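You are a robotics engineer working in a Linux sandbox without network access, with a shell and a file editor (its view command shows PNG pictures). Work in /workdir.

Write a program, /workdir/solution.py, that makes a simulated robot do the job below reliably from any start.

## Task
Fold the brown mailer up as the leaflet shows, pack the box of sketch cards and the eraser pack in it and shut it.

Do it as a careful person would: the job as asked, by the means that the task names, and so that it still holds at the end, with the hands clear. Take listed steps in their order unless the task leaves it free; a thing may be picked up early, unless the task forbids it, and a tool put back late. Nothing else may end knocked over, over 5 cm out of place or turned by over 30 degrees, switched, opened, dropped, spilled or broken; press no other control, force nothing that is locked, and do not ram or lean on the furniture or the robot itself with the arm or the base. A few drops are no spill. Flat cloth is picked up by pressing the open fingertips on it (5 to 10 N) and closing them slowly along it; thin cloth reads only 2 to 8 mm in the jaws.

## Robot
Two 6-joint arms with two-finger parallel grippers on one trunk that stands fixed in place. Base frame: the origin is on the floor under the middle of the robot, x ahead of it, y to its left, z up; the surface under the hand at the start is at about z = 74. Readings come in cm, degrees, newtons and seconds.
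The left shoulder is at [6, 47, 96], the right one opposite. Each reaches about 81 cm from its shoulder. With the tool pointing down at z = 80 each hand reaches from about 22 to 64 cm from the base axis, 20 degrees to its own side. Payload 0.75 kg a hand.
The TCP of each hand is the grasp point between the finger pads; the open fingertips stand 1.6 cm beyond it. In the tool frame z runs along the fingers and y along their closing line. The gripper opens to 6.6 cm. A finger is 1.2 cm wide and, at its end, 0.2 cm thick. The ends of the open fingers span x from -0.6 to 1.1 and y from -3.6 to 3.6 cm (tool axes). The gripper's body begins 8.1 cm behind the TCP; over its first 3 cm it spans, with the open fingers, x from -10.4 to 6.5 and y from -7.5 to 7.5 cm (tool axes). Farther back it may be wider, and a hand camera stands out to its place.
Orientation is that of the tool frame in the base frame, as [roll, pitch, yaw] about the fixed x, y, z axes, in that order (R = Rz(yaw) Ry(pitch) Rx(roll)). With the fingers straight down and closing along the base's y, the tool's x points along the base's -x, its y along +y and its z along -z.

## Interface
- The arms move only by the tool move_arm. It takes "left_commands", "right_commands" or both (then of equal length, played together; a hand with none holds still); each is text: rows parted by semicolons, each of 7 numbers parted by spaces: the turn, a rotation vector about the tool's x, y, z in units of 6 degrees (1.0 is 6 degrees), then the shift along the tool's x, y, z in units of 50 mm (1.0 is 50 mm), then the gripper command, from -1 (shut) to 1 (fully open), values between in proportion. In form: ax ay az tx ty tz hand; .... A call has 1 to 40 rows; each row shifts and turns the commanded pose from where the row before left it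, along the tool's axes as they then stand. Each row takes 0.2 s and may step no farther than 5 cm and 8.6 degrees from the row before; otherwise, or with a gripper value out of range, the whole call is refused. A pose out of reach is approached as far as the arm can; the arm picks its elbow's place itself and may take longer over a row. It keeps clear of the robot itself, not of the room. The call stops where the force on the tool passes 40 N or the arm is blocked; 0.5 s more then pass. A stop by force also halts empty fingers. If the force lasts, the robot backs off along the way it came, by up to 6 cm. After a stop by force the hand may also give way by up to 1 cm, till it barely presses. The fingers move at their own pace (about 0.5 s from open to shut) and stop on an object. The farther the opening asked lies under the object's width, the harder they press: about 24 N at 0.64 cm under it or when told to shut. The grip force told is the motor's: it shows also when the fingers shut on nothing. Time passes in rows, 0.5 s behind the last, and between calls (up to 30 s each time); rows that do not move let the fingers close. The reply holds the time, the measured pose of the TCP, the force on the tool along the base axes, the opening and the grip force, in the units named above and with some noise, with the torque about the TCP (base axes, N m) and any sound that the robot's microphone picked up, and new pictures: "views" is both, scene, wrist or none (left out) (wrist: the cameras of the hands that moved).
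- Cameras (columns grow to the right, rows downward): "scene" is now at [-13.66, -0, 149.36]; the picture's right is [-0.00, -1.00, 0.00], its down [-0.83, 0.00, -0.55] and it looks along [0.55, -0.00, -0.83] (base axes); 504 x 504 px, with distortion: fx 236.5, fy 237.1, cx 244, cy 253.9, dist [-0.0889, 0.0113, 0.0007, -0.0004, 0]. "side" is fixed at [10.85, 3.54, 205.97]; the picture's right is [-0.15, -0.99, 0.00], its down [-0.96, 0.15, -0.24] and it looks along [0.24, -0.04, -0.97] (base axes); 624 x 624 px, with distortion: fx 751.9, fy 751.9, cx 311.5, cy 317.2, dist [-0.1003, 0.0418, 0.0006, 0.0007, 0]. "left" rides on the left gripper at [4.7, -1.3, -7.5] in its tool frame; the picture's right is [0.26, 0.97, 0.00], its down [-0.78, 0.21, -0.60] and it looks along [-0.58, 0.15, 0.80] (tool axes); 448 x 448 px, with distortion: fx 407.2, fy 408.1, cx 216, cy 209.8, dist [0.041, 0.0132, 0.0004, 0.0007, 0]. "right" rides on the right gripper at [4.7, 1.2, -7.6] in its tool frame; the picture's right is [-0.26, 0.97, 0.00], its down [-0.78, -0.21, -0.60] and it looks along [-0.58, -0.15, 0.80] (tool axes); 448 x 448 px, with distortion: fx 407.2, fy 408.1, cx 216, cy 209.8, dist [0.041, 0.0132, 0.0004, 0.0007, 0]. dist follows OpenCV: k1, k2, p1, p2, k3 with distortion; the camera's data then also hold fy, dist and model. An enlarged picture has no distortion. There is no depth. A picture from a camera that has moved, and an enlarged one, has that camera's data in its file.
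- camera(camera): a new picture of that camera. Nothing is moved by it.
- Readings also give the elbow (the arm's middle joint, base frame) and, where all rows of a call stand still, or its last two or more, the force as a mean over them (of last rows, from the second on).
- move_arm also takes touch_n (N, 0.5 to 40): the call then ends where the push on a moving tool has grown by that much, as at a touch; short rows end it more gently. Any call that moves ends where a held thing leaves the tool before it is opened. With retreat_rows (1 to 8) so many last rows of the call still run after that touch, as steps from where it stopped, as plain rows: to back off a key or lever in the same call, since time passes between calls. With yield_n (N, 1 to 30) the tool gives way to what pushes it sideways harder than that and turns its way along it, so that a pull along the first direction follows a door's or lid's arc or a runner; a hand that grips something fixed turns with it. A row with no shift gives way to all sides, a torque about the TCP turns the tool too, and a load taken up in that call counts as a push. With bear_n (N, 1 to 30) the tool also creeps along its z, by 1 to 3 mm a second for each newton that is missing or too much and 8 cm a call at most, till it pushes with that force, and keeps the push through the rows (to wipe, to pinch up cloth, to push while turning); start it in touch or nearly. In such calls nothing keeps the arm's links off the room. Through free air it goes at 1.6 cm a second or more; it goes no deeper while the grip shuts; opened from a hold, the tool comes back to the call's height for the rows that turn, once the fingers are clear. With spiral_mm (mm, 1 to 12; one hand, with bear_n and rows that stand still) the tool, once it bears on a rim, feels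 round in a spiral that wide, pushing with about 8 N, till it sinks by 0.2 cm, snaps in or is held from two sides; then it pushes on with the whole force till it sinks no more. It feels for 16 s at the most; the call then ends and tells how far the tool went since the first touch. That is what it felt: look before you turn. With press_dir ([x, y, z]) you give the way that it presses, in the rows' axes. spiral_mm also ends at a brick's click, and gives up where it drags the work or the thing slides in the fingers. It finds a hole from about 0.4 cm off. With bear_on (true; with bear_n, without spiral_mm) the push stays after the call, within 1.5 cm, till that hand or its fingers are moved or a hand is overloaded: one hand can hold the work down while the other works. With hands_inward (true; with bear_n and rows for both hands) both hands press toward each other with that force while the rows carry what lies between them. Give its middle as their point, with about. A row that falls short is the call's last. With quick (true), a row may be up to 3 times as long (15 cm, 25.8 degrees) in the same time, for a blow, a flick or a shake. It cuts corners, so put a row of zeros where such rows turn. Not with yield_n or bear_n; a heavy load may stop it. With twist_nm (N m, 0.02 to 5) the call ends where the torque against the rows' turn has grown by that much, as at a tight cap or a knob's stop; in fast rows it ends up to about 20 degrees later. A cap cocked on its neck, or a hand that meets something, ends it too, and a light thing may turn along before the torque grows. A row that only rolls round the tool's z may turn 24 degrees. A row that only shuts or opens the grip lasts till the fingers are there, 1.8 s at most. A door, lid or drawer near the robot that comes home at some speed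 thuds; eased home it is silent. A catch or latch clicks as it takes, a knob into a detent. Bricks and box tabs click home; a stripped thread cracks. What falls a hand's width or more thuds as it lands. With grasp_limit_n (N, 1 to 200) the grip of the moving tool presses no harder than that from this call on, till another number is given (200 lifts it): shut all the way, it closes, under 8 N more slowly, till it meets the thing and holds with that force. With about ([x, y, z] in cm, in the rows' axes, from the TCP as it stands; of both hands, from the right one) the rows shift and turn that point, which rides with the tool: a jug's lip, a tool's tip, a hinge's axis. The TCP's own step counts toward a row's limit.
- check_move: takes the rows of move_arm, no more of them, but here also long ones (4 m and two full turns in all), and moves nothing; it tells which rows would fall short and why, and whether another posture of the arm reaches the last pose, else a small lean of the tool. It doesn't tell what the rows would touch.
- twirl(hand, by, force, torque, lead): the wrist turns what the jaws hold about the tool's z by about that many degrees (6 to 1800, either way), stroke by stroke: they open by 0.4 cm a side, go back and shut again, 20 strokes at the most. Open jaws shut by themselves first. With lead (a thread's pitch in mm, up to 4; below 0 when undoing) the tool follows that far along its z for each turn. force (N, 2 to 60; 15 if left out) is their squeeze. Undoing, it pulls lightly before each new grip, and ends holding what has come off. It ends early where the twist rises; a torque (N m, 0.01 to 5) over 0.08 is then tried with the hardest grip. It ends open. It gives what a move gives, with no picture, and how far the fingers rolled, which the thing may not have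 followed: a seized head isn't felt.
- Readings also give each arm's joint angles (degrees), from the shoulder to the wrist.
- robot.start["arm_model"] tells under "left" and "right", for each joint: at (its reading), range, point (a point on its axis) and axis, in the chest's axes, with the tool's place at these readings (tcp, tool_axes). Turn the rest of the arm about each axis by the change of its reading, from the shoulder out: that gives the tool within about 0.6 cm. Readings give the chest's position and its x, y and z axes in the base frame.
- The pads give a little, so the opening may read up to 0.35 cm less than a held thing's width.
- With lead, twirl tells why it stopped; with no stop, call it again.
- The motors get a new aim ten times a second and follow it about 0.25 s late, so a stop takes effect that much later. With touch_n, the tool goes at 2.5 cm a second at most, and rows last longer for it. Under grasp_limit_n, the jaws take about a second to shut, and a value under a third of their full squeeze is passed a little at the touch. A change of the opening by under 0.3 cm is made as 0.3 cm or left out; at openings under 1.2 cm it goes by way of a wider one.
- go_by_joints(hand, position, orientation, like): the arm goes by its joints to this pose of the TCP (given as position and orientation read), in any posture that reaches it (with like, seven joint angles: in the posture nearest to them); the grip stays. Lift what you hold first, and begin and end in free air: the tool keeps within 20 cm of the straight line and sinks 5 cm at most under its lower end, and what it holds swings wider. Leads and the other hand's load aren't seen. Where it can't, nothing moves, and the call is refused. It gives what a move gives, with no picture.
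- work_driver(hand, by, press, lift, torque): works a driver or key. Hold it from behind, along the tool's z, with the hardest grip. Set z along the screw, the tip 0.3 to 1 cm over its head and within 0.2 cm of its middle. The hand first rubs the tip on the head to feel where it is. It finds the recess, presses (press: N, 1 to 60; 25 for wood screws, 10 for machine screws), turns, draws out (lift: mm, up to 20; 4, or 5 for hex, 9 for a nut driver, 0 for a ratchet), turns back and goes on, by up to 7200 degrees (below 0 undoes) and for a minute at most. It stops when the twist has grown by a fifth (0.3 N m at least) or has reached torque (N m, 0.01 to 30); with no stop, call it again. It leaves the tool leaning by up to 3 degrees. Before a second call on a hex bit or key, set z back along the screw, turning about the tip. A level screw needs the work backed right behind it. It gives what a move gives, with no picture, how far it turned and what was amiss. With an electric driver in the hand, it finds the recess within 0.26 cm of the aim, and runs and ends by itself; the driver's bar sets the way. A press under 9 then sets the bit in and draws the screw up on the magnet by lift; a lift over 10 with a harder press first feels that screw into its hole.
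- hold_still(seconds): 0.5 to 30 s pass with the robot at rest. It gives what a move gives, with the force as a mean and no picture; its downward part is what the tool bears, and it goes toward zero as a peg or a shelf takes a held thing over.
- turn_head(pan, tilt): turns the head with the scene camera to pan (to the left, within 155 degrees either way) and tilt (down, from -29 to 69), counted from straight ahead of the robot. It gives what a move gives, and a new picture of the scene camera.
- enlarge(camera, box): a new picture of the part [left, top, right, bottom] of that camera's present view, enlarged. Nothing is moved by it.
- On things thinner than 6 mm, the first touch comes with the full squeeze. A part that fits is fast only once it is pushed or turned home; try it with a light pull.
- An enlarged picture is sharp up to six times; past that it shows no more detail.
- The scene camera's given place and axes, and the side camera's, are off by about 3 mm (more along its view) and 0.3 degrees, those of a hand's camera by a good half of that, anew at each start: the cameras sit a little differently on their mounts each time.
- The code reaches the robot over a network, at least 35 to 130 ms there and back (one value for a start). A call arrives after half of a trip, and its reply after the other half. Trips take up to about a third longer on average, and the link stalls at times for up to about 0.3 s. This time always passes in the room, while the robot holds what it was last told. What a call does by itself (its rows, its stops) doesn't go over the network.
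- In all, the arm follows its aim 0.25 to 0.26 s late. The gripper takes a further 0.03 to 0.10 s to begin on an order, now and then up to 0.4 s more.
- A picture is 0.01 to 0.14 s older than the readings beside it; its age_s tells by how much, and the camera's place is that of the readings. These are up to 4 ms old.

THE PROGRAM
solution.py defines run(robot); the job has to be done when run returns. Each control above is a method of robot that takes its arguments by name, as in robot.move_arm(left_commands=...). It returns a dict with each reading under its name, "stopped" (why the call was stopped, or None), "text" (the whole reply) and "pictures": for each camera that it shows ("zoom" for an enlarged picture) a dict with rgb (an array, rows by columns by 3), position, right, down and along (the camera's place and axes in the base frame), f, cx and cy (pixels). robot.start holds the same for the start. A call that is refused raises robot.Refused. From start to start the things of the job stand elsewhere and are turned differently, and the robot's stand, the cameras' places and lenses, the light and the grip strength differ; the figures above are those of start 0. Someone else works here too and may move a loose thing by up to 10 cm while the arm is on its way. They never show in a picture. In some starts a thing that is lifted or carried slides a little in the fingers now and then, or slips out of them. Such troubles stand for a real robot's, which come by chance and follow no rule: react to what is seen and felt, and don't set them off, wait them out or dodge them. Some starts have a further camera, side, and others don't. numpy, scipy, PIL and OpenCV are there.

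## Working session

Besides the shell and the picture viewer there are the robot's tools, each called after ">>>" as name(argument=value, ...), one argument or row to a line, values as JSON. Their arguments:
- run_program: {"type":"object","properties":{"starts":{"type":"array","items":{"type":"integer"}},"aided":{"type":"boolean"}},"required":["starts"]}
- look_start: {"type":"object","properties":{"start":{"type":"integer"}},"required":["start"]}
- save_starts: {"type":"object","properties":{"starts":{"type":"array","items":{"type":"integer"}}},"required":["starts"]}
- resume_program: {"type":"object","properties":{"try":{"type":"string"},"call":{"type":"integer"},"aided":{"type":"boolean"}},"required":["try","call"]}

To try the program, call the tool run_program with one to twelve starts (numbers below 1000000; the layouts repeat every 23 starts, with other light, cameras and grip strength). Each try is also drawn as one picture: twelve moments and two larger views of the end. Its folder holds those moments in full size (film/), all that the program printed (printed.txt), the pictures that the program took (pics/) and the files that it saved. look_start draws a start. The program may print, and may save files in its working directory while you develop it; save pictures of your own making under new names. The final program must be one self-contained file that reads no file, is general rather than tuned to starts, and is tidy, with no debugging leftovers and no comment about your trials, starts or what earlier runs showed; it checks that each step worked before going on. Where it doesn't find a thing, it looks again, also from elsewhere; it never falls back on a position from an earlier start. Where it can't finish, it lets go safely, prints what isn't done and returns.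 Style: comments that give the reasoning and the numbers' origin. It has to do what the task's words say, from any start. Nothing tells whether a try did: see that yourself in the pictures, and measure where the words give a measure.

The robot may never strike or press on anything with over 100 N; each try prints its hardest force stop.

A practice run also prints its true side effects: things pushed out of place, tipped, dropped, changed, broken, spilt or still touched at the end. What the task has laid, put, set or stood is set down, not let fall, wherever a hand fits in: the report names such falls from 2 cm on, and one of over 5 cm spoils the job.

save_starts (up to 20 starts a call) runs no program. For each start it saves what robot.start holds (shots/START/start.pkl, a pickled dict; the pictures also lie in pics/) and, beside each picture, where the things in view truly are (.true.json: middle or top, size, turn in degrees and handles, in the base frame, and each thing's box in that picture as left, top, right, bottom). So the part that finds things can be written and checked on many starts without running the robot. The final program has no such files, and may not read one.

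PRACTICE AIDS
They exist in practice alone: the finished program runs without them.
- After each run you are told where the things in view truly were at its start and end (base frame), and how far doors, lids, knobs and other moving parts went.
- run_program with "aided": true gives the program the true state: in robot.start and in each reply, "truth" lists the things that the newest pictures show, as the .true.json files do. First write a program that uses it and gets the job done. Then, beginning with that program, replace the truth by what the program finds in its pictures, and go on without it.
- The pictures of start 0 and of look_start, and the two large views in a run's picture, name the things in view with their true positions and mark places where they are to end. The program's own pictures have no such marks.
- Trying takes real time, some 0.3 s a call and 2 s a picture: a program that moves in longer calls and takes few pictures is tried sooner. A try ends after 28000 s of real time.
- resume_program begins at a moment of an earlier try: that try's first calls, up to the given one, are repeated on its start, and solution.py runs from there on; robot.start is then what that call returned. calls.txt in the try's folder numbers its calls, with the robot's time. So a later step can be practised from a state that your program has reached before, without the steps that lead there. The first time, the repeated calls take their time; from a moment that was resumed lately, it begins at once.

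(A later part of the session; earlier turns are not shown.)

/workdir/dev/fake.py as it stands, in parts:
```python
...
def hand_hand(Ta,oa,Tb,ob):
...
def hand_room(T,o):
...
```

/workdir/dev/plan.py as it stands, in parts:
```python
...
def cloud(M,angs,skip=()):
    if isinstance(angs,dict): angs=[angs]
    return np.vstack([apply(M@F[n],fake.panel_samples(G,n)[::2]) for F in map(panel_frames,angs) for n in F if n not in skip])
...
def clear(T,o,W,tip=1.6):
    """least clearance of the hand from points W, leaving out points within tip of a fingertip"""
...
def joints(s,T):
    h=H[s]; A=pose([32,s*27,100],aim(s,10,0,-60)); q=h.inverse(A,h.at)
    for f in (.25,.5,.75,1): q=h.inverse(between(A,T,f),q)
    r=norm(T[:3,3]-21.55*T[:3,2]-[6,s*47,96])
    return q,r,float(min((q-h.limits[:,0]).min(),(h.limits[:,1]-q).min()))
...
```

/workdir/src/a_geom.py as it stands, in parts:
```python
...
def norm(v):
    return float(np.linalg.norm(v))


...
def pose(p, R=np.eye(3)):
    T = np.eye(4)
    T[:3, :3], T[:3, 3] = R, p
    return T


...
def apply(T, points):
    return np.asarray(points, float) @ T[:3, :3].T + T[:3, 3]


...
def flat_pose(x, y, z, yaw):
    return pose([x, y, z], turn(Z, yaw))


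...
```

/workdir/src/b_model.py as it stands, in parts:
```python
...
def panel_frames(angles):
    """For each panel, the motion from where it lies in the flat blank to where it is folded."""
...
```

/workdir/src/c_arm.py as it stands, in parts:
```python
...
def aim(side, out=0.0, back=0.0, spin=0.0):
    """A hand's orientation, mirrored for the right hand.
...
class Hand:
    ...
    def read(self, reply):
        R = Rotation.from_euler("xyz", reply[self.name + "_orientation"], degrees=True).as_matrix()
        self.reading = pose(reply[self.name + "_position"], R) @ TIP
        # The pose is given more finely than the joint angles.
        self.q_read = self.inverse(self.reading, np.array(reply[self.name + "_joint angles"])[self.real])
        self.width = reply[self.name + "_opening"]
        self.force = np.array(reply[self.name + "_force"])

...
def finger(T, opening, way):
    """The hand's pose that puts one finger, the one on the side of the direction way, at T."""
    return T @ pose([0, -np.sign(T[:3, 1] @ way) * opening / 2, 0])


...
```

```bash
cd /workdir; cat src/d_vision.py src/e_setup.py; cat dev/harness.py dev/mk.sh dev/log.sh
```

```text
# ---------------------------------------------------------------------------
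# Pictures
# ---------------------------------------------------------------------------

class View:
    """A picture with its lens and the camera's given pose."""

    def __init__(self, picture):
        self.rgb = np.asarray(picture["rgb"])
        self.size = self.rgb.shape[0]
        self.f = np.array([picture["f"], picture.get("fy", picture["f"])], float)
        self.centre = np.array([picture["cx"], picture["cy"]], float)
        self.dist = picture.get("dist")
        axes = np.array([picture["right"], picture["down"], picture["along"]], float).T
        self.given = pose(picture["position"], Rotation.from_matrix(axes).as_matrix())
        self.pose = self.given
        smooth = cv2.GaussianBlur(self.rgb.astype(np.float32), (0, 0), 1.0)
        total = smooth.sum(2) + 12
        self.bright = total / 3
        self.warm = (smooth[..., 0] - smooth[..., 1]) / total      # brown card high, green table low

    def pixels(self, Q):
        """Where points in the camera's frame show."""
        p = Q[..., :2] / np.maximum(Q[..., 2:], 0.5)
        if self.dist is not None:
            k1, k2, p1, p2, k3 = self.dist
            x, y = p[..., 0], p[..., 1]
            r = np.minimum(x * x + y * y, 2.5)
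            gain = 1 + r * (k1 + r * (k2 + r * k3))
            p = np.stack([x * gain + 2 * p1 * x * y + p2 * (r + 2 * x * x),
                          y * gain + 2 * p2 * x * y + p1 * (r + 2 * y * y)], -1)
        return p * self.f + self.centre

    def project(self, points):
        return self.pixels(apply(inv(self.pose), points))


def sample(image, px):
    px = px.astype(np.float32)
    return cv2.remap(image, px[..., 0], px[..., 1], cv2.INTER_LINEAR,
                     borderMode=cv2.BORDER_CONSTANT, borderValue=(np.nan,) * 4)


def blank_rim():
    """Points along the flat blank's cut edges, with their outward normals."""
    scale, shift = 20, np.array([14, 22])
    mask = np.zeros((45 * scale, 45 * scale), np.uint8)
    outlines = [p.outline for p in PANELS.values()] + SLOTS
    for k, outline in enumerate(outlines):
        cv2.fillPoly(mask, [np.round((outline + shift) * scale * 16).astype(np.int32)], int(k < len(PANELS)), shift=4)

    def card(points):
        cell = np.round((points + shift) * scale).astype(int)
        return mask[cell[:, 1], cell[:, 0]] > 0

    points, normals = [], []
    for outline in outlines:
        for a, b in zip(outline, np.roll(outline, -1, 0)):
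            count = int(norm(b - a) / 0.35)
            if count < 2:
                continue
            along = a + (b - a) * ((np.arange(count) + 0.5) / count)[:, None]
            for n in unit([b[1] - a[1], a[0] - b[0]]) * np.array([[1], [-1]]):
                cut = card(along - 0.15 * n) & ~card(along + 0.15 * n) & ~card(along + 0.3 * n)
                points += list(along[cut])
                normals += [n] * int(cut.sum())
    return lift(np.array(points), CARD), lift(np.array(normals), 0)


RIM_POINTS, RIM_NORMALS = blank_rim()


def warmth_levels(view):
    """The warmth of the table and of the card, as the two clusters of the well lit pixels."""
    values = view.warm[view.bright > 0.5 * np.percentile(view.bright, 70)][::7]
    low, high = np.percentile(values, [3, 97])
    for _ in range(8):
        middle = (low + high) / 2
        low, high = np.median(values[values <= middle]), np.median(values[values > middle])
    return float(low), float(high)


def match_rim(view, C, reach, levels):
    """Seek the blank's edges within reach pixels of where the pose C (blank in camera) shows them.

    Returns the points on the blank, where they are seen, and the edge's normal there.
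    """
    low, high = levels
    P = RIM_POINTS.copy()
    P[((inv(C)[:3, 3] - P) * RIM_NORMALS).sum(1) > 0, 2] = 0       # a cut face that shows ends at the table
    Q = apply(C, P)
    px = view.pixels(Q)
    along = view.pixels(apply(C, P + 0.05 * np.cross(Z, RIM_NORMALS))) - px
    n = along[:, ::-1] * [1, -1] / (np.linalg.norm(along, axis=1)[:, None] + 1e-9)
    n *= np.sign((n * (view.pixels(apply(C, P + 0.05 * RIM_NORMALS)) - px)).sum(1))[:, None]
    shown = (Q[:, 2] > 3) & (px > 3).all(1) & (px < view.size - 3).all(1)
    P, px, n = P[shown], px[shown], n[shown]
    if not len(P):
        return P, px, n
    steps = np.arange(-reach - 2, reach + 2.1, 0.5)
    line = px[:, None] + steps[None, :, None] * n[:, None]
    warm, bright = sample(view.warm, line), sample(view.bright, line)
    middle, dark = (low + high) / 2, 0.3 * np.percentile(view.bright, 70)
    edge = (warm[:, :-8] > middle) & (warm[:, 8:] < middle) & (warm[:, :-8] - warm[:, 8:] > 0.35 * (high - low)) \
        & (np.minimum(bright[:, :-8], bright[:, 8:]) > dark)
    slope = np.nan_to_num(warm[:, 2:-6] - warm[:, 6:-2]) * edge
    peak = (slope > 0.8 * slope.max(1, keepdims=True)) \
        & (np.abs(np.arange(slope.shape[1]) - slope.argmax(1)[:, None]) < 5)
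    offset = (slope * peak * steps[4:-4]).sum(1) / ((slope * peak).sum(1) + 1e-9)
    found = slope.max(1) > 0
    return P[found], (px + offset[:, None] * n)[found], n[found]


def fit_blank(view, C, slide=0):
    """The flat blank's pose in the camera's frame, from the guess C, and the edge points that fit.

    With slide, the guess may be so many pixels off.
    """
    levels = low, high = warmth_levels(view)
    if slide:
        seen = np.clip((view.warm - (low + high) / 2) / (high - low) * 3, -1, 1) \
            * (view.bright > 0.4 * np.percentile(view.bright, 70))
        drawn = np.full((view.size + 2 * slide,) * 2, -1, np.float32)
        for panel in PANELS.values():
            Q = apply(C, lift(panel.outline, CARD))
            if Q[:, 2].min() > 2:
                cv2.fillPoly(drawn, [np.round(np.clip(view.pixels(Q), -5e3, 5e3) + slide).astype(np.int32)], 1)
        score = cv2.matchTemplate(drawn, seen.astype(np.float32), cv2.TM_CCORR)
        dy, dx = np.degrees((np.array(np.unravel_index(score.argmax(), score.shape)) - slide) / view.f[0])
        C = nudge([0, 0, 0, dy, -dx, 0]) @ C
    for reach in (25, 18, 12, 8, 5, 4, 3) if slide else (8, 5, 4, 3):
        P, px, n = match_rim(view, C, reach, levels)
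        if len(P) < 30:
            return C, (P[:0], px[:0], n[:0])
        Q = apply(C, P)
        fit = least_squares(lambda x: ((view.pixels(apply(nudge(x, Q.mean(0)), Q)) - px) * n).sum(1), np.zeros(6),
                            loss="cauchy", f_scale=max(0.5, reach / 5), x_scale=[1, 1, 1, 3, 3, 3], max_nfev=20)
        C = nudge(fit.x, Q.mean(0)) @ C
    good = np.abs(fit.fun) < 1.5
    return C, (P[good], px[good], n[good])


def from_above(view, image, z, x_range, y_range, scale):
    """An image of the view as the plane at height z looks from above (rows: x, columns: y)."""
    x, y = np.meshgrid(np.arange(*x_range, 1 / scale), np.arange(*y_range, 1 / scale), indexing="ij")
    return sample(image, view.project(np.stack([x, y, np.full_like(x, z)], -1)))


def seek_blank(view, table):
    """The flat blank's rough pose: its outline is tried at every place and turn."""
    scale, x_range, y_range, half = 2, (-10, 90), (-62, 62), 30
    low, high = warmth_levels(view)
    seen = np.clip((view.warm - (low + high) / 2) / (high - low) * 3, -1, 1) \
        * (view.bright > 0.4 * np.percentile(view.bright, 70))
    seen = np.nan_to_num(from_above(view, seen.astype(np.float32), table, x_range, y_range, scale))
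    best = (-np.inf, None)
    for yaw in range(-90, 91, 3):
        drawn = np.zeros((2 * half * scale + 1,) * 2, np.float32)
        for panel in PANELS.values():
            px = (panel.outline @ turn(Z, yaw)[:2, :2].T + half)[:, ::-1] * scale
            cv2.fillPoly(drawn, [np.round(px).astype(np.int32)], 1)
        area = drawn.sum()
        drawn = 2 * drawn - cv2.dilate(drawn, np.ones((9, 9)))
        score = cv2.matchTemplate(seen, drawn, cv2.TM_CCORR) / area
        row, column = np.unravel_index(score.argmax(), score.shape)
        if score.max() > best[0]:
            best = score.max(), flat_pose(x_range[0] + half + row / scale, y_range[0] + half + column / scale, table, yaw)
    return best[1] if best[0] > 0.6 else None


# ---------------------------------------------------------------------------
# Finding the blank and calibrating on it
# ---------------------------------------------------------------------------

TABLE = 74.0


class Setup:
    def __init__(self, robot):
        self.robot = robot
        self.arms = Arms(robot)
        self.M = None                   # the mailer's pose
        self.angles = {}                # its creases' angles
        self.head_fix = np.eye(4)       # the scene camera's true pose in the frame of its given one

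    def place(self, side, u, v, w, R):
        """A hand pose in the mailer's frame; v counts toward the given side."""
        return self.M @ pose([u, side * v, w], R)

    def parked(self, side):
        return pose([32, side * 27, 100], aim(side, 10, 0, -60))

    def park(self, *sides):
        self.arms.move({s: self.parked(s) for s in sides or SIDES})

    def zoom(self, point, half):
        """An enlarged scene picture that spans half cm to each side of a point."""
        Q = apply(inv(self.head.given), point)
        x, y = self.head.pixels(Q)
        d = half / Q[2] * self.head.f[0]
        x, y = np.clip([x, y], d, self.head.size - d)
        reply = self.robot.enlarge(camera="scene", box=[int(round(n)) for n in (x - d, y - d, x + d, y + d)])
        view = View(reply["pictures"]["zoom"])
        view.pose = view.given @ self.head_fix
        return view

    def hand_view(self, side, reply=None):
        hand = self.arms[side]
        reply = reply or self.robot.camera(camera=hand.name)
        view = View(reply["pictures"][hand.name])
        view.q, view.on_hand = hand.q_read, inv(hand.reading) @ view.given
        view.pose = hand.now @ view.on_hand @ hand.mount
        return view

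    def begin(self):
        self.arms.move({s: pose(np.maximum(self.arms[s].now[:3, 3], [-99, -99, 100]), self.arms[s].now[:3, :3])
                        for s in SIDES}, grip={s: OPEN for s in SIDES})
        self.park()
        self.head = View(self.robot.turn_head(pan=0, tilt=54)["pictures"]["scene"])

    def find_blank(self):
        rough = seek_blank(self.zoom([42, 0, TABLE], 42), TABLE)
        if rough is None:
            raise Trouble("the flat mailer was not found")
        view = self.zoom(apply(rough, [7, 0, 0]), 25)
        C, edges = fit_blank(view, inv(view.pose) @ rough, slide=15)
        P, px, n = edges
        fit = least_squares(lambda x: ((view.project(apply(flat_pose(x[0], x[1], TABLE, x[2]), P)) - px) * n).sum(1),
                            [rough[0, 3], rough[1, 3], yaw_of(rough)], loss="cauchy")
        self.M = flat_pose(fit.x[0], fit.x[1], TABLE, fit.x[2])
        return view, edges

    def calibrate(self):
        scene, scene_edges = self.find_blank()
        shots = []
        middle = self.M[:3, 3]
        for s in SIDES:
            for u, v, height, out, back, spin in ((2, 9, 21, 8, -5, 25), (4, 6, 15, 32, -12, -25), (1, 5, 22, 5, 0, -55),
                                                  (0, 6, 12, 15, -22, -95), (-2, 8, 17, 20, 8, -140), (2, 9, 14, 5, 20, -100)):
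                R = aim(s, out, back, spin)
                look = R @ [-0.58, 0, 0.8]
                target = middle + [u, s * v, 0]
                target[1] = s * max(s * target[1], 3)
                tip = target + look * (height + 8) / look[2] - R @ [4.7, 0, -9.1]
                tip[0] = np.clip(tip[0], 26, 44)
                tip[1] = s * np.clip(s * tip[1], 0, 20)
                view = self.hand_view(s, self.arms.move({s: pose(tip, R)}, free=True, views="wrist"))
                C, edges = fit_blank(view, inv(view.pose) @ self.M, slide=70)
                if len(edges[0]) > 80:
                    shots.append((s, view, edges))
            self.park(s)

        def misses(x):
            M = flat_pose(*x[:2], TABLE, x[2])
            out = []
            for s, view, (P, px, n) in shots + [(0, scene, scene_edges)]:
                if s:
                    k = 9 if s == LEFT else 21
                    camera = self.arms[s].forward(view.q + x[k:k + 6]) @ view.on_hand @ nudge(x[k + 6:k + 12])
                else:
                    camera = view.given @ nudge(x[3:9])
                out.append(((view.pixels(apply(inv(camera) @ M, P[::2])) - px[::2]) * n[::2]).sum(1) * 0.3)
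            spread = np.r_[.3, .3, .6, .3, .3, .3, np.tile([1, .3, .3, 3, 3, 3, .15, .15, .4, .2, .2, .2], 2)]
            return np.concatenate(out + [x[3:] / spread])

        x = np.r_[self.M[:2, 3], yaw_of(self.M), np.zeros(30)]
        x = least_squares(misses, x, max_nfev=12).x
        fit = least_squares(misses, x, loss="soft_l1", max_nfev=12)
        x = fit.x
        self.M, self.head_fix = flat_pose(*x[:2], TABLE, x[2]), nudge(x[3:9])
        for s, k in ((LEFT, 9), (RIGHT, 21)):
            self.arms[s].offsets, self.arms[s].mount = x[k:k + 6], nudge(x[k + 6:k + 12])
        print('cal', len(shots), x[:3], x[3:9], x[9:21], x[21:], np.median(np.abs(fit.fun)) / .3)


# ---- development harness
import pickle, glob, os, copy, traceback
np.set_printoptions(precision=2, suppress=True, linewidth=200)
TN={'front wall':'front','back wall':'back','lid':'lid'}
for _s in SIDES:
    for _a,_b in (('outer wall','outer'),('wall top','rim'),('inner wall','inner'),('front ear','front ear'),('back ear','back ear'),('lid wing','wing')): TN[NAME[_s]+' '+_a]=(_b,_s)
def short(n): return n if isinstance(n,str) else ''.join(w[0] for w in n[0].split()).upper()+{'outer':'u','rim':'m','inner':'n','wing':'g'}.get(n[0],'')+'LR'[n[1]<0].lower()
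class Tap:
    def __init__(s,robot,n=0):
        s._r=robot; s.start=robot.start; s.Refused=robot.Refused; s.n=n; s.truth={}; s.fresh={}; s.t=0; s.note(robot.start)
    def note(s,r):
        s.t=r.get('t',s.t)
        for t in r.get('truth') or []:
            n=t['name'].replace('brown mailer ',''); n=TN.get(n,'tuck' if 'tuck' in n else n); s.truth[n]=t; s.fresh[n]=s.n
        if 'text' in r:
            for l in r['text'].split('\n'):
                if l and not l.startswith(('left_','right_','left joints','right joints','t:','chest','head','picture')) and 'it has an f' not in l and 'stops so far' not in l and 'truth' not in l: LOG('   >>',l[:200])
    def __getattr__(s,name):
        def f(**k):
            s.n+=1; r=getattr(s._r,name)(**k); s.note(r); return r
        return f
_LOGF=[None]
def LOG(*a):
    if _LOGF[0] is None: _LOGF[0]=open('log.txt','w')
    print(*a,file=_LOGF[0],flush=True)
def true_M(job):
    t=job.robot.truth['brown mailer']; return flat_pose(t['centre'][0],t['centre'][1],74.,t['yaw']+90)
def true_angles(job): return {k:v['now'] for k,v in job.robot.truth.items() if 'now' in v}
def T(job,label='',cam='scene',half=20):
    if cam=='scene': job.zoom(apply(job.M,[2,0,3]),half)
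    elif cam=='side':
        c=View(job.side_pic); Q=apply(inv(c.given),apply(job.M,[2,0,3])); x,y=c.pixels(Q); d=half/Q[2]*c.f[0]
        job.robot.enlarge(camera='side',box=[int(x-d),int(y-d),int(x+d),int(y+d)])
    elif cam: job.robot.camera(camera=cam)
    R=job.robot; t=R.truth.get('brown mailer')
    if t: LOG('T#%d'%R.n,label,t['centre'],t['yaw']+90,'tilt',t['tilt'],' '.join('%s=%.0f%s'%(short(k),v['now'],'' if R.fresh[k]==R.n else '?') for k,v in sorted(R.truth.items(),key=lambda kv:str(kv[0])) if 'now' in v and abs(v['now'])>.5))
def S(job,*sides):
    for s in sides:
        h=job.arms[s]; Mi=inv(job.M)
        LOG('  #%d'%job.robot.n,NAME[s][0],'at',(Mi@h.now)[:3,3],'lag',Mi[:3,:3]@h.lag,'F',Mi[:3,:3]@h.force,'o',h.width,'w%d'%h.q_read[4])
def save(job,name):
    r=job.robot; job.robot=job.arms.robot=None
    pickle.dump((to_plain(job.__dict__),r.n,r.truth),open('state_%s.pkl'%name,'wb')); job.robot=job.arms.robot=r
    LOG('saved',name,'call',r.n,'t',r.t)
def to_plain(o):
    if isinstance(o,dict): return {k:to_plain(v) for k,v in o.items()}
    if isinstance(o,(list,tuple)): return type(o)(to_plain(v) for v in o)
    if type(o).__name__ in globals() and hasattr(o,'__dict__'): return {'__cls__':type(o).__name__,'d':to_plain(o.__dict__)}
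    return o
def from_plain(o):
    if isinstance(o,dict):
        if '__cls__' in o:
            x=object.__new__(globals()[o['__cls__']]); x.__dict__=from_plain(o['d']); return x
        return {k:from_plain(v) for k,v in o.items()}
    if isinstance(o,(list,tuple)): return type(o)(from_plain(v) for v in o)
    return o
def load(robot,cls,run,name):
    d,n,truth=pickle.load(open(glob.glob('/workdir/runs/%s*/state_%s.pkl'%(run,name))[0],'rb'))
    job=object.__new__(cls); job.__dict__=from_plain(d); job.robot=job.arms.robot=Tap(robot,n)
    for k,v in truth.items(): job.robot.truth.setdefault(k,v); job.robot.fresh.setdefault(k,0)
    return job
def fresh(robot,cls):
    job=cls(Tap(robot)); job.side_pic=robot.start['pictures'].get('side'); return job
#!/bin/bash
# build a development solution.py from src/*, the harness and the experiment on stdin
cd /workdir; cat src/[a-y]_*.py dev/harness.py - > solution.py; python3 -m py_compile solution.py; rm -rf __pycache__
#!/bin/bash
cd /workdir; n=$(ls runs | tail -1 | cut -c1-3); for d in runs/${1:-$n}_*; do echo "== $d"; cat $d/log.txt 2>/dev/null; done; date +%H:%M
```

```bash
cd /workdir; cat dev/plan.py dev/fake.py dev/mont.py; cat /tmp/p.py
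```

```text
import sys,itertools; sys.path.insert(0,'/workdir/dev'); import fake,numpy as np,cv2
G=fake.source(); H=fake.hands(G); globals().update({k:v for k,v in G.items() if k[0]!='_' and k not in('T','S')})
np.set_printoptions(precision=1,suppress=True,linewidth=200)
def cloud(M,angs,skip=()):
    if isinstance(angs,dict): angs=[angs]
    return np.vstack([apply(M@F[n],fake.panel_samples(G,n)[::2]) for F in map(panel_frames,angs) for n in F if n not in skip])
def hand_cloud(T,o): return np.vstack([apply(P,fake.PARTS[a]['S'][::3]) for a,P in fake.part_poses(T,o).items()])
def clear(T,o,W,tip=1.6):
    """least clearance of the hand from points W, leaving out points within tip of a fingertip"""
    W=W[np.linalg.norm(W-apply(T,[0,0,-8]),axis=1)<20]
    for sg in (1,-1): W=W[np.linalg.norm(W-apply(T,[0,sg*o/2,0]),axis=1)>tip]
    best=(9,'')
    for a,P in fake.part_poses(T,o).items():
        if len(W):
            d=fake.sd(a,P,W).min()
            if a[0]=='f': d*=3
            best=min(best,(round(float(d),1),a))
    return best
def joints(s,T):
    h=H[s]; A=pose([32,s*27,100],aim(s,10,0,-60)); q=h.inverse(A,h.at)
    for f in (.25,.5,.75,1): q=h.inverse(between(A,T,f),q)
    r=norm(T[:3,3]-21.55*T[:3,2]-[6,s*47,96])
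    return q,r,float(min((q-h.limits[:,0]).min(),(h.limits[:,1]-q).min()))
def search(s,M,tips,W,o=0,outs=range(0,61,10),backs=range(-40,21,10),spins=range(-210,91,30),top=5,tip=1.6):
    res=[]
    for a in itertools.product(outs,backs,spins):
        R=aim(s,*a); Ts=[M@pose([u,s*v,w],R) for u,v,w in tips]
        if max(norm(T[:3,3]-21.55*T[:3,2]-[6,s*47,96]) for T in Ts)>58: continue
        c=min(min(clear(T,o,W,tip),fake.hand_room(T,o)[:2]) for T in Ts); res.append((c,a,Ts))
    res.sort(key=lambda r:-r[0][0]); n=0
    for c,a,Ts in res:
        J=[joints(s,T) for T in Ts]
        if min(j[2] for j in J)<8 or min(j[0][4] for j in J)<13: continue
        print(a,c,'r%.0f'%max(j[1] for j in J),J[0][0].astype(int)); n+=1
        if n>=top: break
def check(M,states,label=''):
    """states: (angles, {side:(T,opening)})"""
    q={}
    for ang,hs in states:
        out=' '.join('%s=%d'%(short(k),v) for k,v in ang.items() if ang!=states[0][0] and v!=states[0][0].get(k))+' |'
        for s,(T,o) in hs.items():
            q[s]=H[s].inverse(T,q[s]) if s in q else joints(s,T)[0]; r=norm(T[:3,3]-21.55*T[:3,2]-[6,s*47,96])
            m=min((q[s]-H[s].limits[:,0]).min(),(H[s].limits[:,1]-q[s]).min())
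            c=[(short(n),a,d) for n,a,d in fake.hand_card(G,M,ang,T,o,.5)]; rm=fake.hand_room(T,o)
            out+=' %s r%.0f q%s%s %s %s'%(NAME[s][0],r,q[s][3:].astype(int),' LIMIT' if m<5 else '',' '.join('%s/%s:%.1f'%x for x in c),rm if rm[0]<1.5 else '')
        if len(hs)==2:
            hh=fake.hand_hand(*hs[1],*hs[-1]); out+=' HH'+str(hh) if hh[0]<3 else ''
        print(out)
def show(M,states,**k):
    cv2.imwrite('/workdir/pics/m.png',np.vstack([fake.draw(G,M,a,list(h.values()),size=300,**k) for a,h in states])[...,::-1])
"""Offline stand-in: ideal kinematics, joint limits, clearances, drawings."""
import sys,glob,pickle,numpy as np,cv2
from scipy.spatial import ConvexHull, cKDTree
def _box(x,y,z): return np.array([[a,b,c] for a in x for b in y for c in z],float)
def _finger(sg):
    P=[]
    for z,x0,x1,y0,y1 in ((0,-.6,.6,0,.2),(-5.3,-2.25,1.95,.42,2.4),(-6.6,-2.85,2.6,.55,2.6),(-9,-2.1,1.9,.55,2.6)):
        P+=list(_box((x0,x1),(sg*y0,sg*y1),(z,)))
    return np.array(P)
def _hull(P):
    h=ConvexHull(P); S=[]
    for s in h.simplices:
        a,b,c=P[s]; n=int(max(np.linalg.norm(a-b),np.linalg.norm(a-c),np.linalg.norm(b-c))/.7)+1
        S+=[a+(b-a)*i/n+(c-a)*k/n for i in range(n+1) for k in range(n+1-i)]
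    S=np.array(S); S=S[np.unique(np.round(S/.35).astype(int),axis=0,return_index=True)[1]]
    return dict(P=P,eq=h.equations,S=np.vstack([S,P]),tri=h.simplices)
PARTS={'f+':_hull(_finger(1)),'f-':_hull(_finger(-1)),'rail':_hull(np.vstack([_box((-1.9,1.9),(-7.5,7.5),(-8.9,-11.7)),_box((-3.9,2.9),(-2.2,2.2),(-10.2,-12))])),
 'd405':_hull(np.array([[x,y,z] for z,x in ((-11.2,-10.5),(-13.7,-11.7),(-15.6,-7.3),(-15,-3.8),(-13,-3.8),(-12.6,-6.5)) for y in (-2.2,2.2)])),
 'cam':_hull(np.array([[x,y,z] for z,x in ((-8.6,5.4),(-9.8,6.4),(-11,4.7),(-9.8,3.8)) for y in (-2.4,2.4)])),
 'wrist':_hull(np.array([[3.8*np.cos(a),3.8*np.sin(a),z] for a in np.arange(8)*np.pi/4 for z in (-12,-24)]))}
def part_poses(T,o):
    out={}
    for n in PARTS:
        D=np.eye(4); D[1,3]={'f+':o/2,'f-':-o/2}.get(n,0); out[n]=T@D
    return out
def _ap(T,P): return P@T[:3,:3].T+T[:3,3]
def sd(n,T,W):
    Q=(W-T[:3,3])@T[:3,:3]; e=PARTS[n]['eq']; return (Q@e[:,:3].T+e[:,3]).max(1)
def hand_hand(Ta,oa,Tb,ob):
    A,B=part_poses(Ta,oa),part_poses(Tb,ob); best=(99,)
    for a in A:
        W=_ap(A[a],PARTS[a]['S'][::2])
        for b in B:
            if np.linalg.norm(W.mean(0)-_ap(B[b],PARTS[b]['P']).mean(0))>20: continue
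            d=sd(b,B[b],W).min()
            if d<best[0]: best=(round(float(d),1),a,b)
    return best
def hand_room(T,o):
    best=(99,); fb=99
    for a,P in part_poses(T,o).items():
        W=_ap(P,PARTS[a]['S'])
        pl=np.maximum(W[:,0]-18.3,W[:,2]-82.2).min()
        if pl<best[0]: best=(round(float(pl),1),a,'plate')
        t=W[:,2].min()-74
        if a[0]!='f' and t<best[0]: best=(round(float(t),1),a,'table')
    return best
_PS={}
def panel_samples(G,name):
    if name not in _PS:
        o=G['PANELS'][name].outline; lo,hi=o.min(0),o.max(0)
        P=[(u,v) for u in np.arange(lo[0],hi[0],.4) for v in np.arange(lo[1],hi[1],.4) if cv2.pointPolygonTest(o.astype(np.float32),(float(u),float(v)),False)>=0]
        for a,b in zip(o,np.roll(o,-1,0)):
            n=int(np.linalg.norm(a-b)/.2)+1; P+=[a+(b-a)*i/n for i in range(n)]
        _PS[name]=np.c_[np.array(P),np.full(len(P),.125)]
    return _PS[name]
def hand_card(G,M,ang,T,o,lim=.6):
    F=G['panel_frames'](ang); out=[]
    PP=part_poses(T,o)
    for n in F:
        W=_ap(M@F[n],panel_samples(G,n))
        for a,P in PP.items():
            d=sd(a,P,W).min()-.125
            if d<lim: out.append((n,a,round(float(d),2)))
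    return out
def draw(G,M,ang,hands,views=((0,0),(90,0),(0,89),(35,35)),size=380,half=20,centre=(2,0,7),label=''):
    """views: (azimuth, elevation); azimuth 0 looks from the robot, 90 from the left"""
    F=G['panel_frames'](ang); polys=[]; Mi=np.linalg.inv(M)
    for n,p in G['PANELS'].items():
        polys.append((_ap(F[n],np.c_[p.outline,np.full(len(p.outline),.125)]),(215,170,110),1))
    for k,(T,o) in enumerate(hands):
        for a,P in part_poses(Mi@T,o).items():
            W=_ap(P,PARTS[a]['P'])
            for t in PARTS[a]['tri']: polys.append((W[t],(110,130,220) if k==0 else (220,110,120),0))
    ims=[]
    for az,el in views:
        az,el=np.radians([az,el]); fw=np.array([np.cos(az)*np.cos(el),-np.sin(az)*np.cos(el),-np.sin(el)]); r=np.array([-np.sin(az),-np.cos(az),0]); dn=np.cross(fw,r)
        im=np.full((size,size,3),245,np.uint8); zb=np.full((size,size),1e9); s=size/2/half; yy,xx=np.mgrid[:size,:size]; edges=[]
        for P,c,e in polys:
            Q=np.c_[(P-centre)@r*s+size/2,(P-centre)@dn*s+size/2,(P-centre)@fw]
            nrm=np.sum(np.cross(Q,np.roll(Q,-1,0)),0); n3=np.sum(np.cross(P,np.roll(P,-1,0)),0); n3/=np.linalg.norm(n3)+1e-9
            if e: edges.append(Q)
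            if abs(nrm[2])<1e-3: continue
            m=np.zeros((size,size),np.uint8); cv2.fillPoly(m,[np.round(Q[:,:2]).astype(np.int32)],1); iy,ix=np.nonzero(m)
            z=np.clip(Q[0,2]-(nrm[0]*(ix-Q[0,0])+nrm[1]*(iy-Q[0,1]))/nrm[2],Q[:,2].min(),Q[:,2].max()); ok=z<zb[iy,ix]
            zb[iy[ok],ix[ok]]=z[ok]; im[iy[ok],ix[ok]]=np.array(c)*(.6+.4*abs(n3@[.3,.5,.81]))
        for Q in edges:
            for a,b in zip(Q,np.roll(Q,-1,0)):
                L=a+(b-a)*np.linspace(0,1,int(np.linalg.norm((a-b)[:2]))+2)[:,None]; ix,iy=np.round(L[:,:2]).astype(int).T
                ok=(ix>=0)&(iy>=0)&(ix<size)&(iy<size); ix,iy,z=ix[ok],iy[ok],L[ok,2]; vis=z<zb[iy,ix]+.4
                im[iy[vis],ix[vis]]=(60,30,0); h=~vis&(np.arange(len(ix))%4==0); im[iy[h],ix[h]]=(120,80,40)
        ims.append(im)
    im=np.hstack(ims); cv2.putText(im,label,(3,14),0,.45,(0,0,0),1); return im
def source():
    G={}
    exec(''.join(open(f).read() for f in sorted(glob.glob('/workdir/src/[a-y]_*.py')))+open('/workdir/dev/harness.py').read(),G); return G
def hands(G):
    st=pickle.load(open('/workdir/shots/2/start.pkl','rb')); return {s:G['Hand'](s,st) for s in (1,-1)}
def reach(G,h,T,via=None):
    """joint angles reached by a straight move from the parked pose"""
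    A=via if via is not None else G['pose']([32,h.side*27,100],G['aim'](h.side,10,0,-60)); q=h.inverse(A,h.at)
    for f in np.linspace(0,1,12): q=h.inverse(G['between'](A,T,f),q)
    w=T[:3,3]-21.55*T[:3,2]-[6,h.side*47,96]
    bad=(q<h.limits[:,0]+4).any() or (q>h.limits[:,1]-4).any() or np.linalg.norm(w)>59
    return ('BAD ' if bad else '')+'r=%.1f q=%s'%(np.linalg.norm(w),q.astype(int))
#!/usr/bin/env python3
"""mont.py run cols size name-patterns... -> pics/m.png"""
import sys,glob,os
from PIL import Image, ImageDraw, ImageEnhance
import numpy as np
run=sys.argv[1]
if run=='last': run=sorted(glob.glob('/workdir/runs/*'))[-1]
elif not os.path.isdir(run): run=sorted(glob.glob('/workdir/runs/'+run+'*'))[-1]
cols=int(sys.argv[2]); size=int(sys.argv[3])
fs=[]
for p in sys.argv[4:]:
    fs+=sorted(glob.glob(f'{run}/pics/{p}*.png'))+sorted(glob.glob(f'{run}/{p}*.png'))+sorted(glob.glob(f'{run}/{p}*.jpg'))
gam=float(os.environ.get('GAM',0.75))
n=len(fs); rows=(n+cols-1)//cols
o=Image.new('RGB',(cols*size,rows*size))
for k,f in enumerate(fs):
    im=Image.open(f).convert('RGB'); s=size/max(im.size); im=im.resize((int(im.size[0]*s),int(im.size[1]*s)),Image.LANCZOS)
    im=Image.fromarray((255*(np.asarray(im)/255.)**gam).astype(np.uint8))
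    ImageDraw.Draw(im).text((3,3),os.path.basename(f)[:-4],fill=(255,255,0))
    o.paste(im,((k%cols)*size,(k//cols)*size))
o.save(os.environ.get('OUT','/workdir/pics/m.png')); print(run,n,o.size)
exec(open('/workdir/dev/plan.py').read())
M=flat_pose(33.5,0,74,0)
def straddle(s,th,gam,psi,r,v,o,n=-.125):
    er=np.array([cos(th),0,sin(th)]); en=np.array([-sin(th),0,cos(th)])
    a=cos(gam)*(cos(psi)*s*Y+sin(psi)*er)+sin(gam)*en
    y=unit(en-a*(a@en))*-s
    R=np.c_[np.cross(y,-a),y,-a]
    p=np.array([5.9,s*v,.125])+r*er+n*en
    return M@pose(p-s*y*o/2,R),o
hold=(M@pose([-1,0,.3],aim(-1,10,-30,-75)),0)
S=[]
for th,gam,psi,o,ear,h in ((0,40,0,3.5,35,1),(20,35,8,3.5,30,1),(45,25,25,3,20,1),(70,12,38,2,7,1),(90,3,42,.25,0,1),(110,0,45,.25,0,0),(125,-3,45,.25,0,2)):
    hs={1:straddle(1,th,gam,psi,4,9.5,o,.05 if th==0 else -.125)}
    if h==1: hs[-1]=hold
    if h==2: hs[-1]=(M@pose([5.9+4*cos(th)+.7*sin(th),-7,.125+4*sin(th)-.7*cos(th)],aim(-1,45,5,0)),0)
    S.append(({'back':th,('back ear',1):ear},hs))
for th in (165,145,110,90,70):
    S.append(({'back':th},{-1:(M@pose([5.9+4*cos(th)+.7*sin(th),-7,.125+4*sin(th)-.7*cos(th)],aim(-1,45,np.interp(th,(70,125),(25,5)),0)),0)}))
check(M,S); show(M,[S[0],S[4],S[6]])
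```

```bash
cd /workdir; ls runs start0/pics shots/2/pics; cat runs/020*/log.txt | head -40; cat shots/0/pics/000_scene.true.json | head -c 3500
```

```text
runs:
002_start0
003_start0
004_start0
005_start2
006_start2
006_start8
007_start2
008_start2
009_start2
010_start2
011_start2
012_start2
013_start2
014_start2
015_start2
016_start2
017_start2
018_start2
019_start2
020_start2

shots/2/pics:
000_left.json
000_left.png
000_left.true.json
000_right.json
000_right.png
000_right.true.json
000_scene.json
000_scene.png
000_scene.true.json
000_side.json
000_side.png
000_side.true.json

start0/pics:
000_left.json
000_left.png
000_right.json
000_right.png
000_scene.json
000_scene.png
000_side.json
000_side.png
T#53 ('held', 0) [35.9, 0.9, 74.1] -7.0 tilt 0 Inl=1 Oul=104 Rml=1
T#55 free [35.9, 0.9, 74.1] -7.0 tilt 0 Inl=1 Oul=50 Rml=1
T#59 ('held', 10) [35.9, 0.9, 74.1] -7.0 tilt 0 Inl=1 Oul=106 Rml=1
T#61 free [35.9, 0.9, 74.1] -7.0 tilt 0 Inl=1 Oul=61 Rml=1
T#65 ('held', 20) [35.9, 0.9, 74.1] -7.0 tilt 0 Inl=1 Oul=108 Rml=1
T#67 free [35.9, 0.9, 74.1] -7.0 tilt 0 Inl=1 Oul=62 Rml=1
T#72 ('held', 60) [36.0, 0.9, 74.1] -7.0 tilt 0 Inl=1 Oul=110 Rml=1
T#74 free [36.0, 0.9, 74.1] -7.0 tilt 0 Inl=1 Oul=64 Rml=1
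T#81 ('held', 120) [36.0, 0.9, 74.1] -7.0 tilt 0 Inl=1 Oul=110 Rml=1
T#83 free [36.0, 0.9, 74.1] -7.0 tilt 0 Inl=1 Oul=64 Rml=1
T#94 ('held', 240) [36.0, 0.8, 74.1] -7.0 tilt 0 Inl=1 Oul=110 Rml=1
T#96 free [36.0, 0.8, 74.1] -7.0 tilt 0 Inl=1 Oul=64 Rml=1
T#99 wait [36.0, 0.8, 74.1] -7.0 tilt 0 Inl=1 Oul=64 Rml=1
T#102 ('back', 50) [36.0, 0.8, 74.1] -7.0 tilt 0 Oul=47
T#104 free [36.0, 0.8, 74.1] -7.0 tilt 0 Oul=50
T#108 ('back', 30) [36.0, 0.8, 74.1] -7.0 tilt 0 Inl=-1 Oul=29 Rml=-1
T#110 free [36.0, 0.8, 74.1] -7.0 tilt 0 Inl=-1 Oul=48 Rml=-1
T#114 ('back', 12) [36.0, 0.8, 74.1] -7.0 tilt 0 Inl=-1 Oul=12 Rml=-1
T#116 free [36.0, 0.8, 74.1] -7.0 tilt 0 Inl=-1 Oul=30 Rml=-1
{"time_s": 0.0, "things": [{"name": "brown mailer", "centre": [31.8, -3.1, 74.1], "size": [18.6, 11.8, 0.3], "yaw": -107.0, "tilt": 0, "foot_top_z": [74.0, 74.3], "box": [224, 245, 281, 284]}, {"name": "box of sketch cards", "centre": [51.7, -25.3, 74.9], "size": [9.2, 5.6, 1.8], "yaw": 31.0, "tilt": 0, "foot_top_z": [74.0, 75.8], "box": [293, 212, 318, 233]}, {"name": "brown mailer inside", "top": [32.2, -3.2, 74.3], "size": [14.2, 9.1], "yaw": -107.0}, {"name": "eraser pack", "centre": [53.6, 14.7, 74.9], "size": [5.6, 4.0, 1.8], "yaw": -160.0, "tilt": 0, "foot_top_z": [74.0, 75.8], "box": [204, 211, 216, 226]}, {"name": "brown mailer left outer wall", "centre": [35.3, 8.4, 74.1], "moves": "turns", "axis": [0.96, -0.29, 0.0], "pivot": [34.5, 5.8, 74.1], "now": -0.0, "shut_open": [90.0, 0.0], "box": [210, 242, 234, 271]}, {"name": "brown mailer left wall top", "centre": [36.1, 11.2, 74.1], "moves": "turns", "axis": [0.96, -0.29, 0.0], "pivot": [36.0, 10.9, 74.1], "now": 0.0, "shut_open": [90.0, 0.0], "box": [209, 242, 221, 266]}, {"name": "brown mailer left inner wall", "centre": [37.0, 14.0, 74.1],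 "handles": [[37.5, 15.8, 74.1]], "moves": "turns", "axis": [0.96, -0.29, 0.0], "pivot": [36.2, 11.5, 74.1], "now": 0.0, "shut_open": [90.0, 0.0], "box": [197, 240, 220, 266]}, {"name": "brown mailer left front ear", "centre": [27.1, 10.4, 74.1], "handles": [[28.1, 12.3, 74.1]], "moves": "turns", "axis": [0.96, -0.29, 0.0], "pivot": [26.1, 8.0, 74.1], "now": -0.0, "shut_open": [90.0, 0.0], "box": [208, 268, 225, 283]}, {"name": "brown mailer left back ear", "centre": [43.2, 5.5, 74.1], "handles": [[43.4, 7.7, 74.1]], "moves": "turns", "axis": [0.96, -0.29, 0.0], "pivot": [42.7, 3.0, 74.1], "now": 0.0, "shut_open": [90.0, 0.0], "box": [223, 234, 239, 245]}, {"name": "brown mailer front wall", "centre": [23.6, -0.7, 74.1], "moves": "turns", "axis": [0.29, 0.96, 0.0], "pivot": [26.2, -1.4, 74.1], "now": 0.0, "shut_open": [90.0, 0.0], "box": [220, 271, 273, 288]}, {"name": "brown mailer back wall", "centre": [40.0, -5.6, 74.1], "moves": "turns", "axis": [-0.29, -0.96, 0.0], "pivot": [37.5, -4.8, 74.1], "now": -0.0, "shut_open": [90.0, 0.0], "box": [235, 235, 283, 257]}, {"name": "brown mailer left lid wing", "centre": [51.1, 1.6, 74.1], "handles": [[52.8, 2.9, 74.1]], "moves": "turns", "axis": [0.96, -0.29, 0.0], "pivot": [50.2, -0.1, 74.1], "now": 0.0, "shut_open": [90.0, 0.0], "box": [235, 217, 248, 235]}, {"name": "brown mailer right outer wall", "centre": [28.3, -14.6, 74.1], "moves": "turns", "axis": [-0.96, 0.29, 0.0], "pivot": [29.1, -12.1, 74.1], "now": -0.0, "shut_open": [90.0, 0.0], "box": [274, 257, 295, 288]}, {"name": "brown mailer right wall top", "centre": [27.5, -17.5, 74.1], "moves": "turns", "axis": [-0.96, 0.29, 0.0], "pivot": [27.6, -17.1, 74.1], "now": 0.0, "shut_open": [90.0, 0.0], "box": [289, 261, 296, 288]}, {"name": "brown mailer right front ear", "centre":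 [20.4, -11.8, 74.1], "handles": [[20.2, -13.9, 74.1]], "moves": "turns", "axis": [-0.96, 0.29, 0.0], "pivot": [21.0, -9.2, 74.1], "now": -0.0, "shut_open": [90.0, 0.0]}, {"name": "brown mailer lid", "centre": [48.0, -8.0, 74.1], "moves": "turns", "axis": [-0.29, -0.96, 0.0], "pivot": [42.5, -6.4, 74.1], "now": -0.0, "shut_open": [90.0, 0.0], "box": [241, 216, 287, 245]}]}
```

View /workdir/start0/pics/000_side.png

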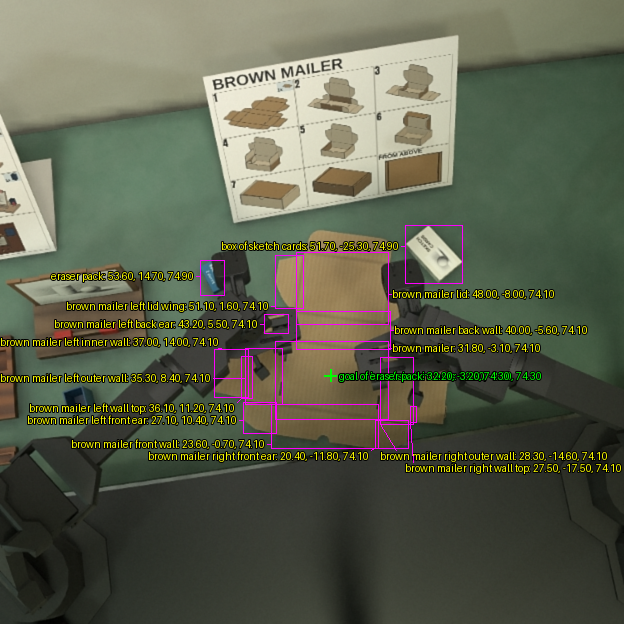

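```bash
cd /workdir; nproc; free -g | head -2; cat >> dev/plan.py <<'EOF'

from multiprocessing import Pool
def _score(a):
    s,M,stages,hands=_JOB; R=aim(s,*a); out=[]
    for k,(p,W,o,way,tip) in enumerate(stages):
        T=M@pose([p[0],s*p[1],p[2]],R)
        if way is not None: T=finger(T,o,M[:3,:3]@(np.array(way)*[1,s,1]))
        r=norm(T[:3,3]-21.55*T[:3,2]-[6,s*47,96])
        if r>58: out.append((-9,'reach',None)); continue
        c=min(clear(T,o,W,tip),fake.hand_room(T,o)[:2])
        if c[0]>-1 and hands[k] is not None:
            hh=fake.hand_hand(T,o,*hands[k]); c=min(c,(hh[0]-1,'HH'))
        if c[0]>-1:
            q,r,m=joints(s,T)
            if m<8 or q[4]<13: c=(-8,'joint')
            out.append((*c,q))
        else: out.append((*c,None))
    return out
def route(s,M,stages,hands=None,outs=range(0,71,10),backs=range(-50,41,10),spins=range(-210,91,30),step=25,cap=2.0,top=2,w=.004):
    """stages: (tip uvw, cloud, opening, way of the working finger or None, tip radius)"""
    global _JOB
    _JOB=(s,M,stages,hands or [None]*len(stages)); A=list(itertools.product(outs,backs,spins))
    with Pool() as P: Sc=P.map(_score,A,8)
    Q=Rotation.from_matrix([aim(s,*a) for a in A]).as_quat(); D=np.degrees(2*np.arccos(np.clip(np.abs(Q@Q.T),0,1)))
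    C=np.array([[x[0] for x in sc] for sc in Sc]); loss=np.maximum(cap-C,0)**2
    E=np.where(D<=step,w*D+(D/step)**2*.05,1e3)+1e3*(np.abs(np.subtract.outer([a[2] for a in A],[a[2] for a in A]))>90)
    cost=loss[:,0]; back=[]
    for k in range(1,len(stages)):
        t=cost[:,None]+E; back.append(t.argmin(0)); cost=t.min(0)+loss[:,k]
    seen=[]
    for i in np.argsort(cost):
        if any(D[i,j]<50 for j in seen): continue
        seen.append(i); path=[i]
        for b in back[::-1]: path.append(b[path[-1]])
        print('cost %.1f:'%cost[i],' | '.join('%s %.1f%s'%(','.join(map(str,A[j])),Sc[j][k][0],Sc[j][k][1][:3]) for k,j in enumerate(path[::-1])))
        if len(seen)>=top: break
def on(name,ang,u,v,n):
    """a point given in the flat blank (n above the card's middle), where it is when folded; v mirrored by the caller"""
    return apply(panel_frames(ang)[name],[u,v,.125+n])
EOF
cat > /tmp/p.py <<'EOF'
exec(open('/workdir/dev/plan.py').read())
M=flat_pose(34,0,74,0)
print('pusher back')
st=[]
for th,e in ((25,50),(45,40),(70,30),(90,20),(110,0),(135,0),(160,0)):
    a={'back':th,('back ear',1):e}
    st.append((on('back',a,9.9,8.2,-.6),cloud(M,a),0,None,1.8))
route(1,M,st,top=3)
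print('holder back')
for th in (115,125,135):
    W=cloud(M,[{'back':t} for t in (0,45,90,105,th)])
    route(-1,M,[((-3,0,.3),W,0,None,1.6)],top=2)
EOF
time python3 /tmp/p.py
```

```text
2
               total        used        free      shared  buff/cache   available
Mem:               3           0           3           0           0           3
pusher back
cost 16.7: 0,-10,90 0.4f- | 20,0,90 -0.6f+ | 40,10,90 -0.6cam | 50,30,90 1.6d40 | 40,30,90 2.2rai | 40,30,90 2.6f+ | 40,30,90 1.9d40
cost 17.0: 0,-10,90 0.4f- | 20,0,90 -0.6f+ | 40,10,90 -0.6cam | 50,30,90 1.6d40 | 40,40,90 2.8d40 | 30,40,60 2.8d40 | 20,40,30 2.8d40
cost 17.3: 0,-10,-90 0.5f+ | 20,0,-90 -0.5f+ | 40,10,-90 -0.9rai | 50,30,-90 1.9f- | 50,30,-90 2.1f- | 50,30,-90 2.3f- | 50,30,-90 1.8cam
holder back
cost 1.7: 10,-40,30 0.7wri
cost 2.0: 0,-40,-30 0.6d40
cost 4.4: 40,-30,-90 -0.1rai
cost 7.8: 0,-20,-150 -0.8wri
cost 5.8: 30,-30,-30 -0.4d40
cost 7.8: 40,-40,-90 -0.8rai
real	1m29.909s
user	2m51.481s
sys	0m0.324s
```

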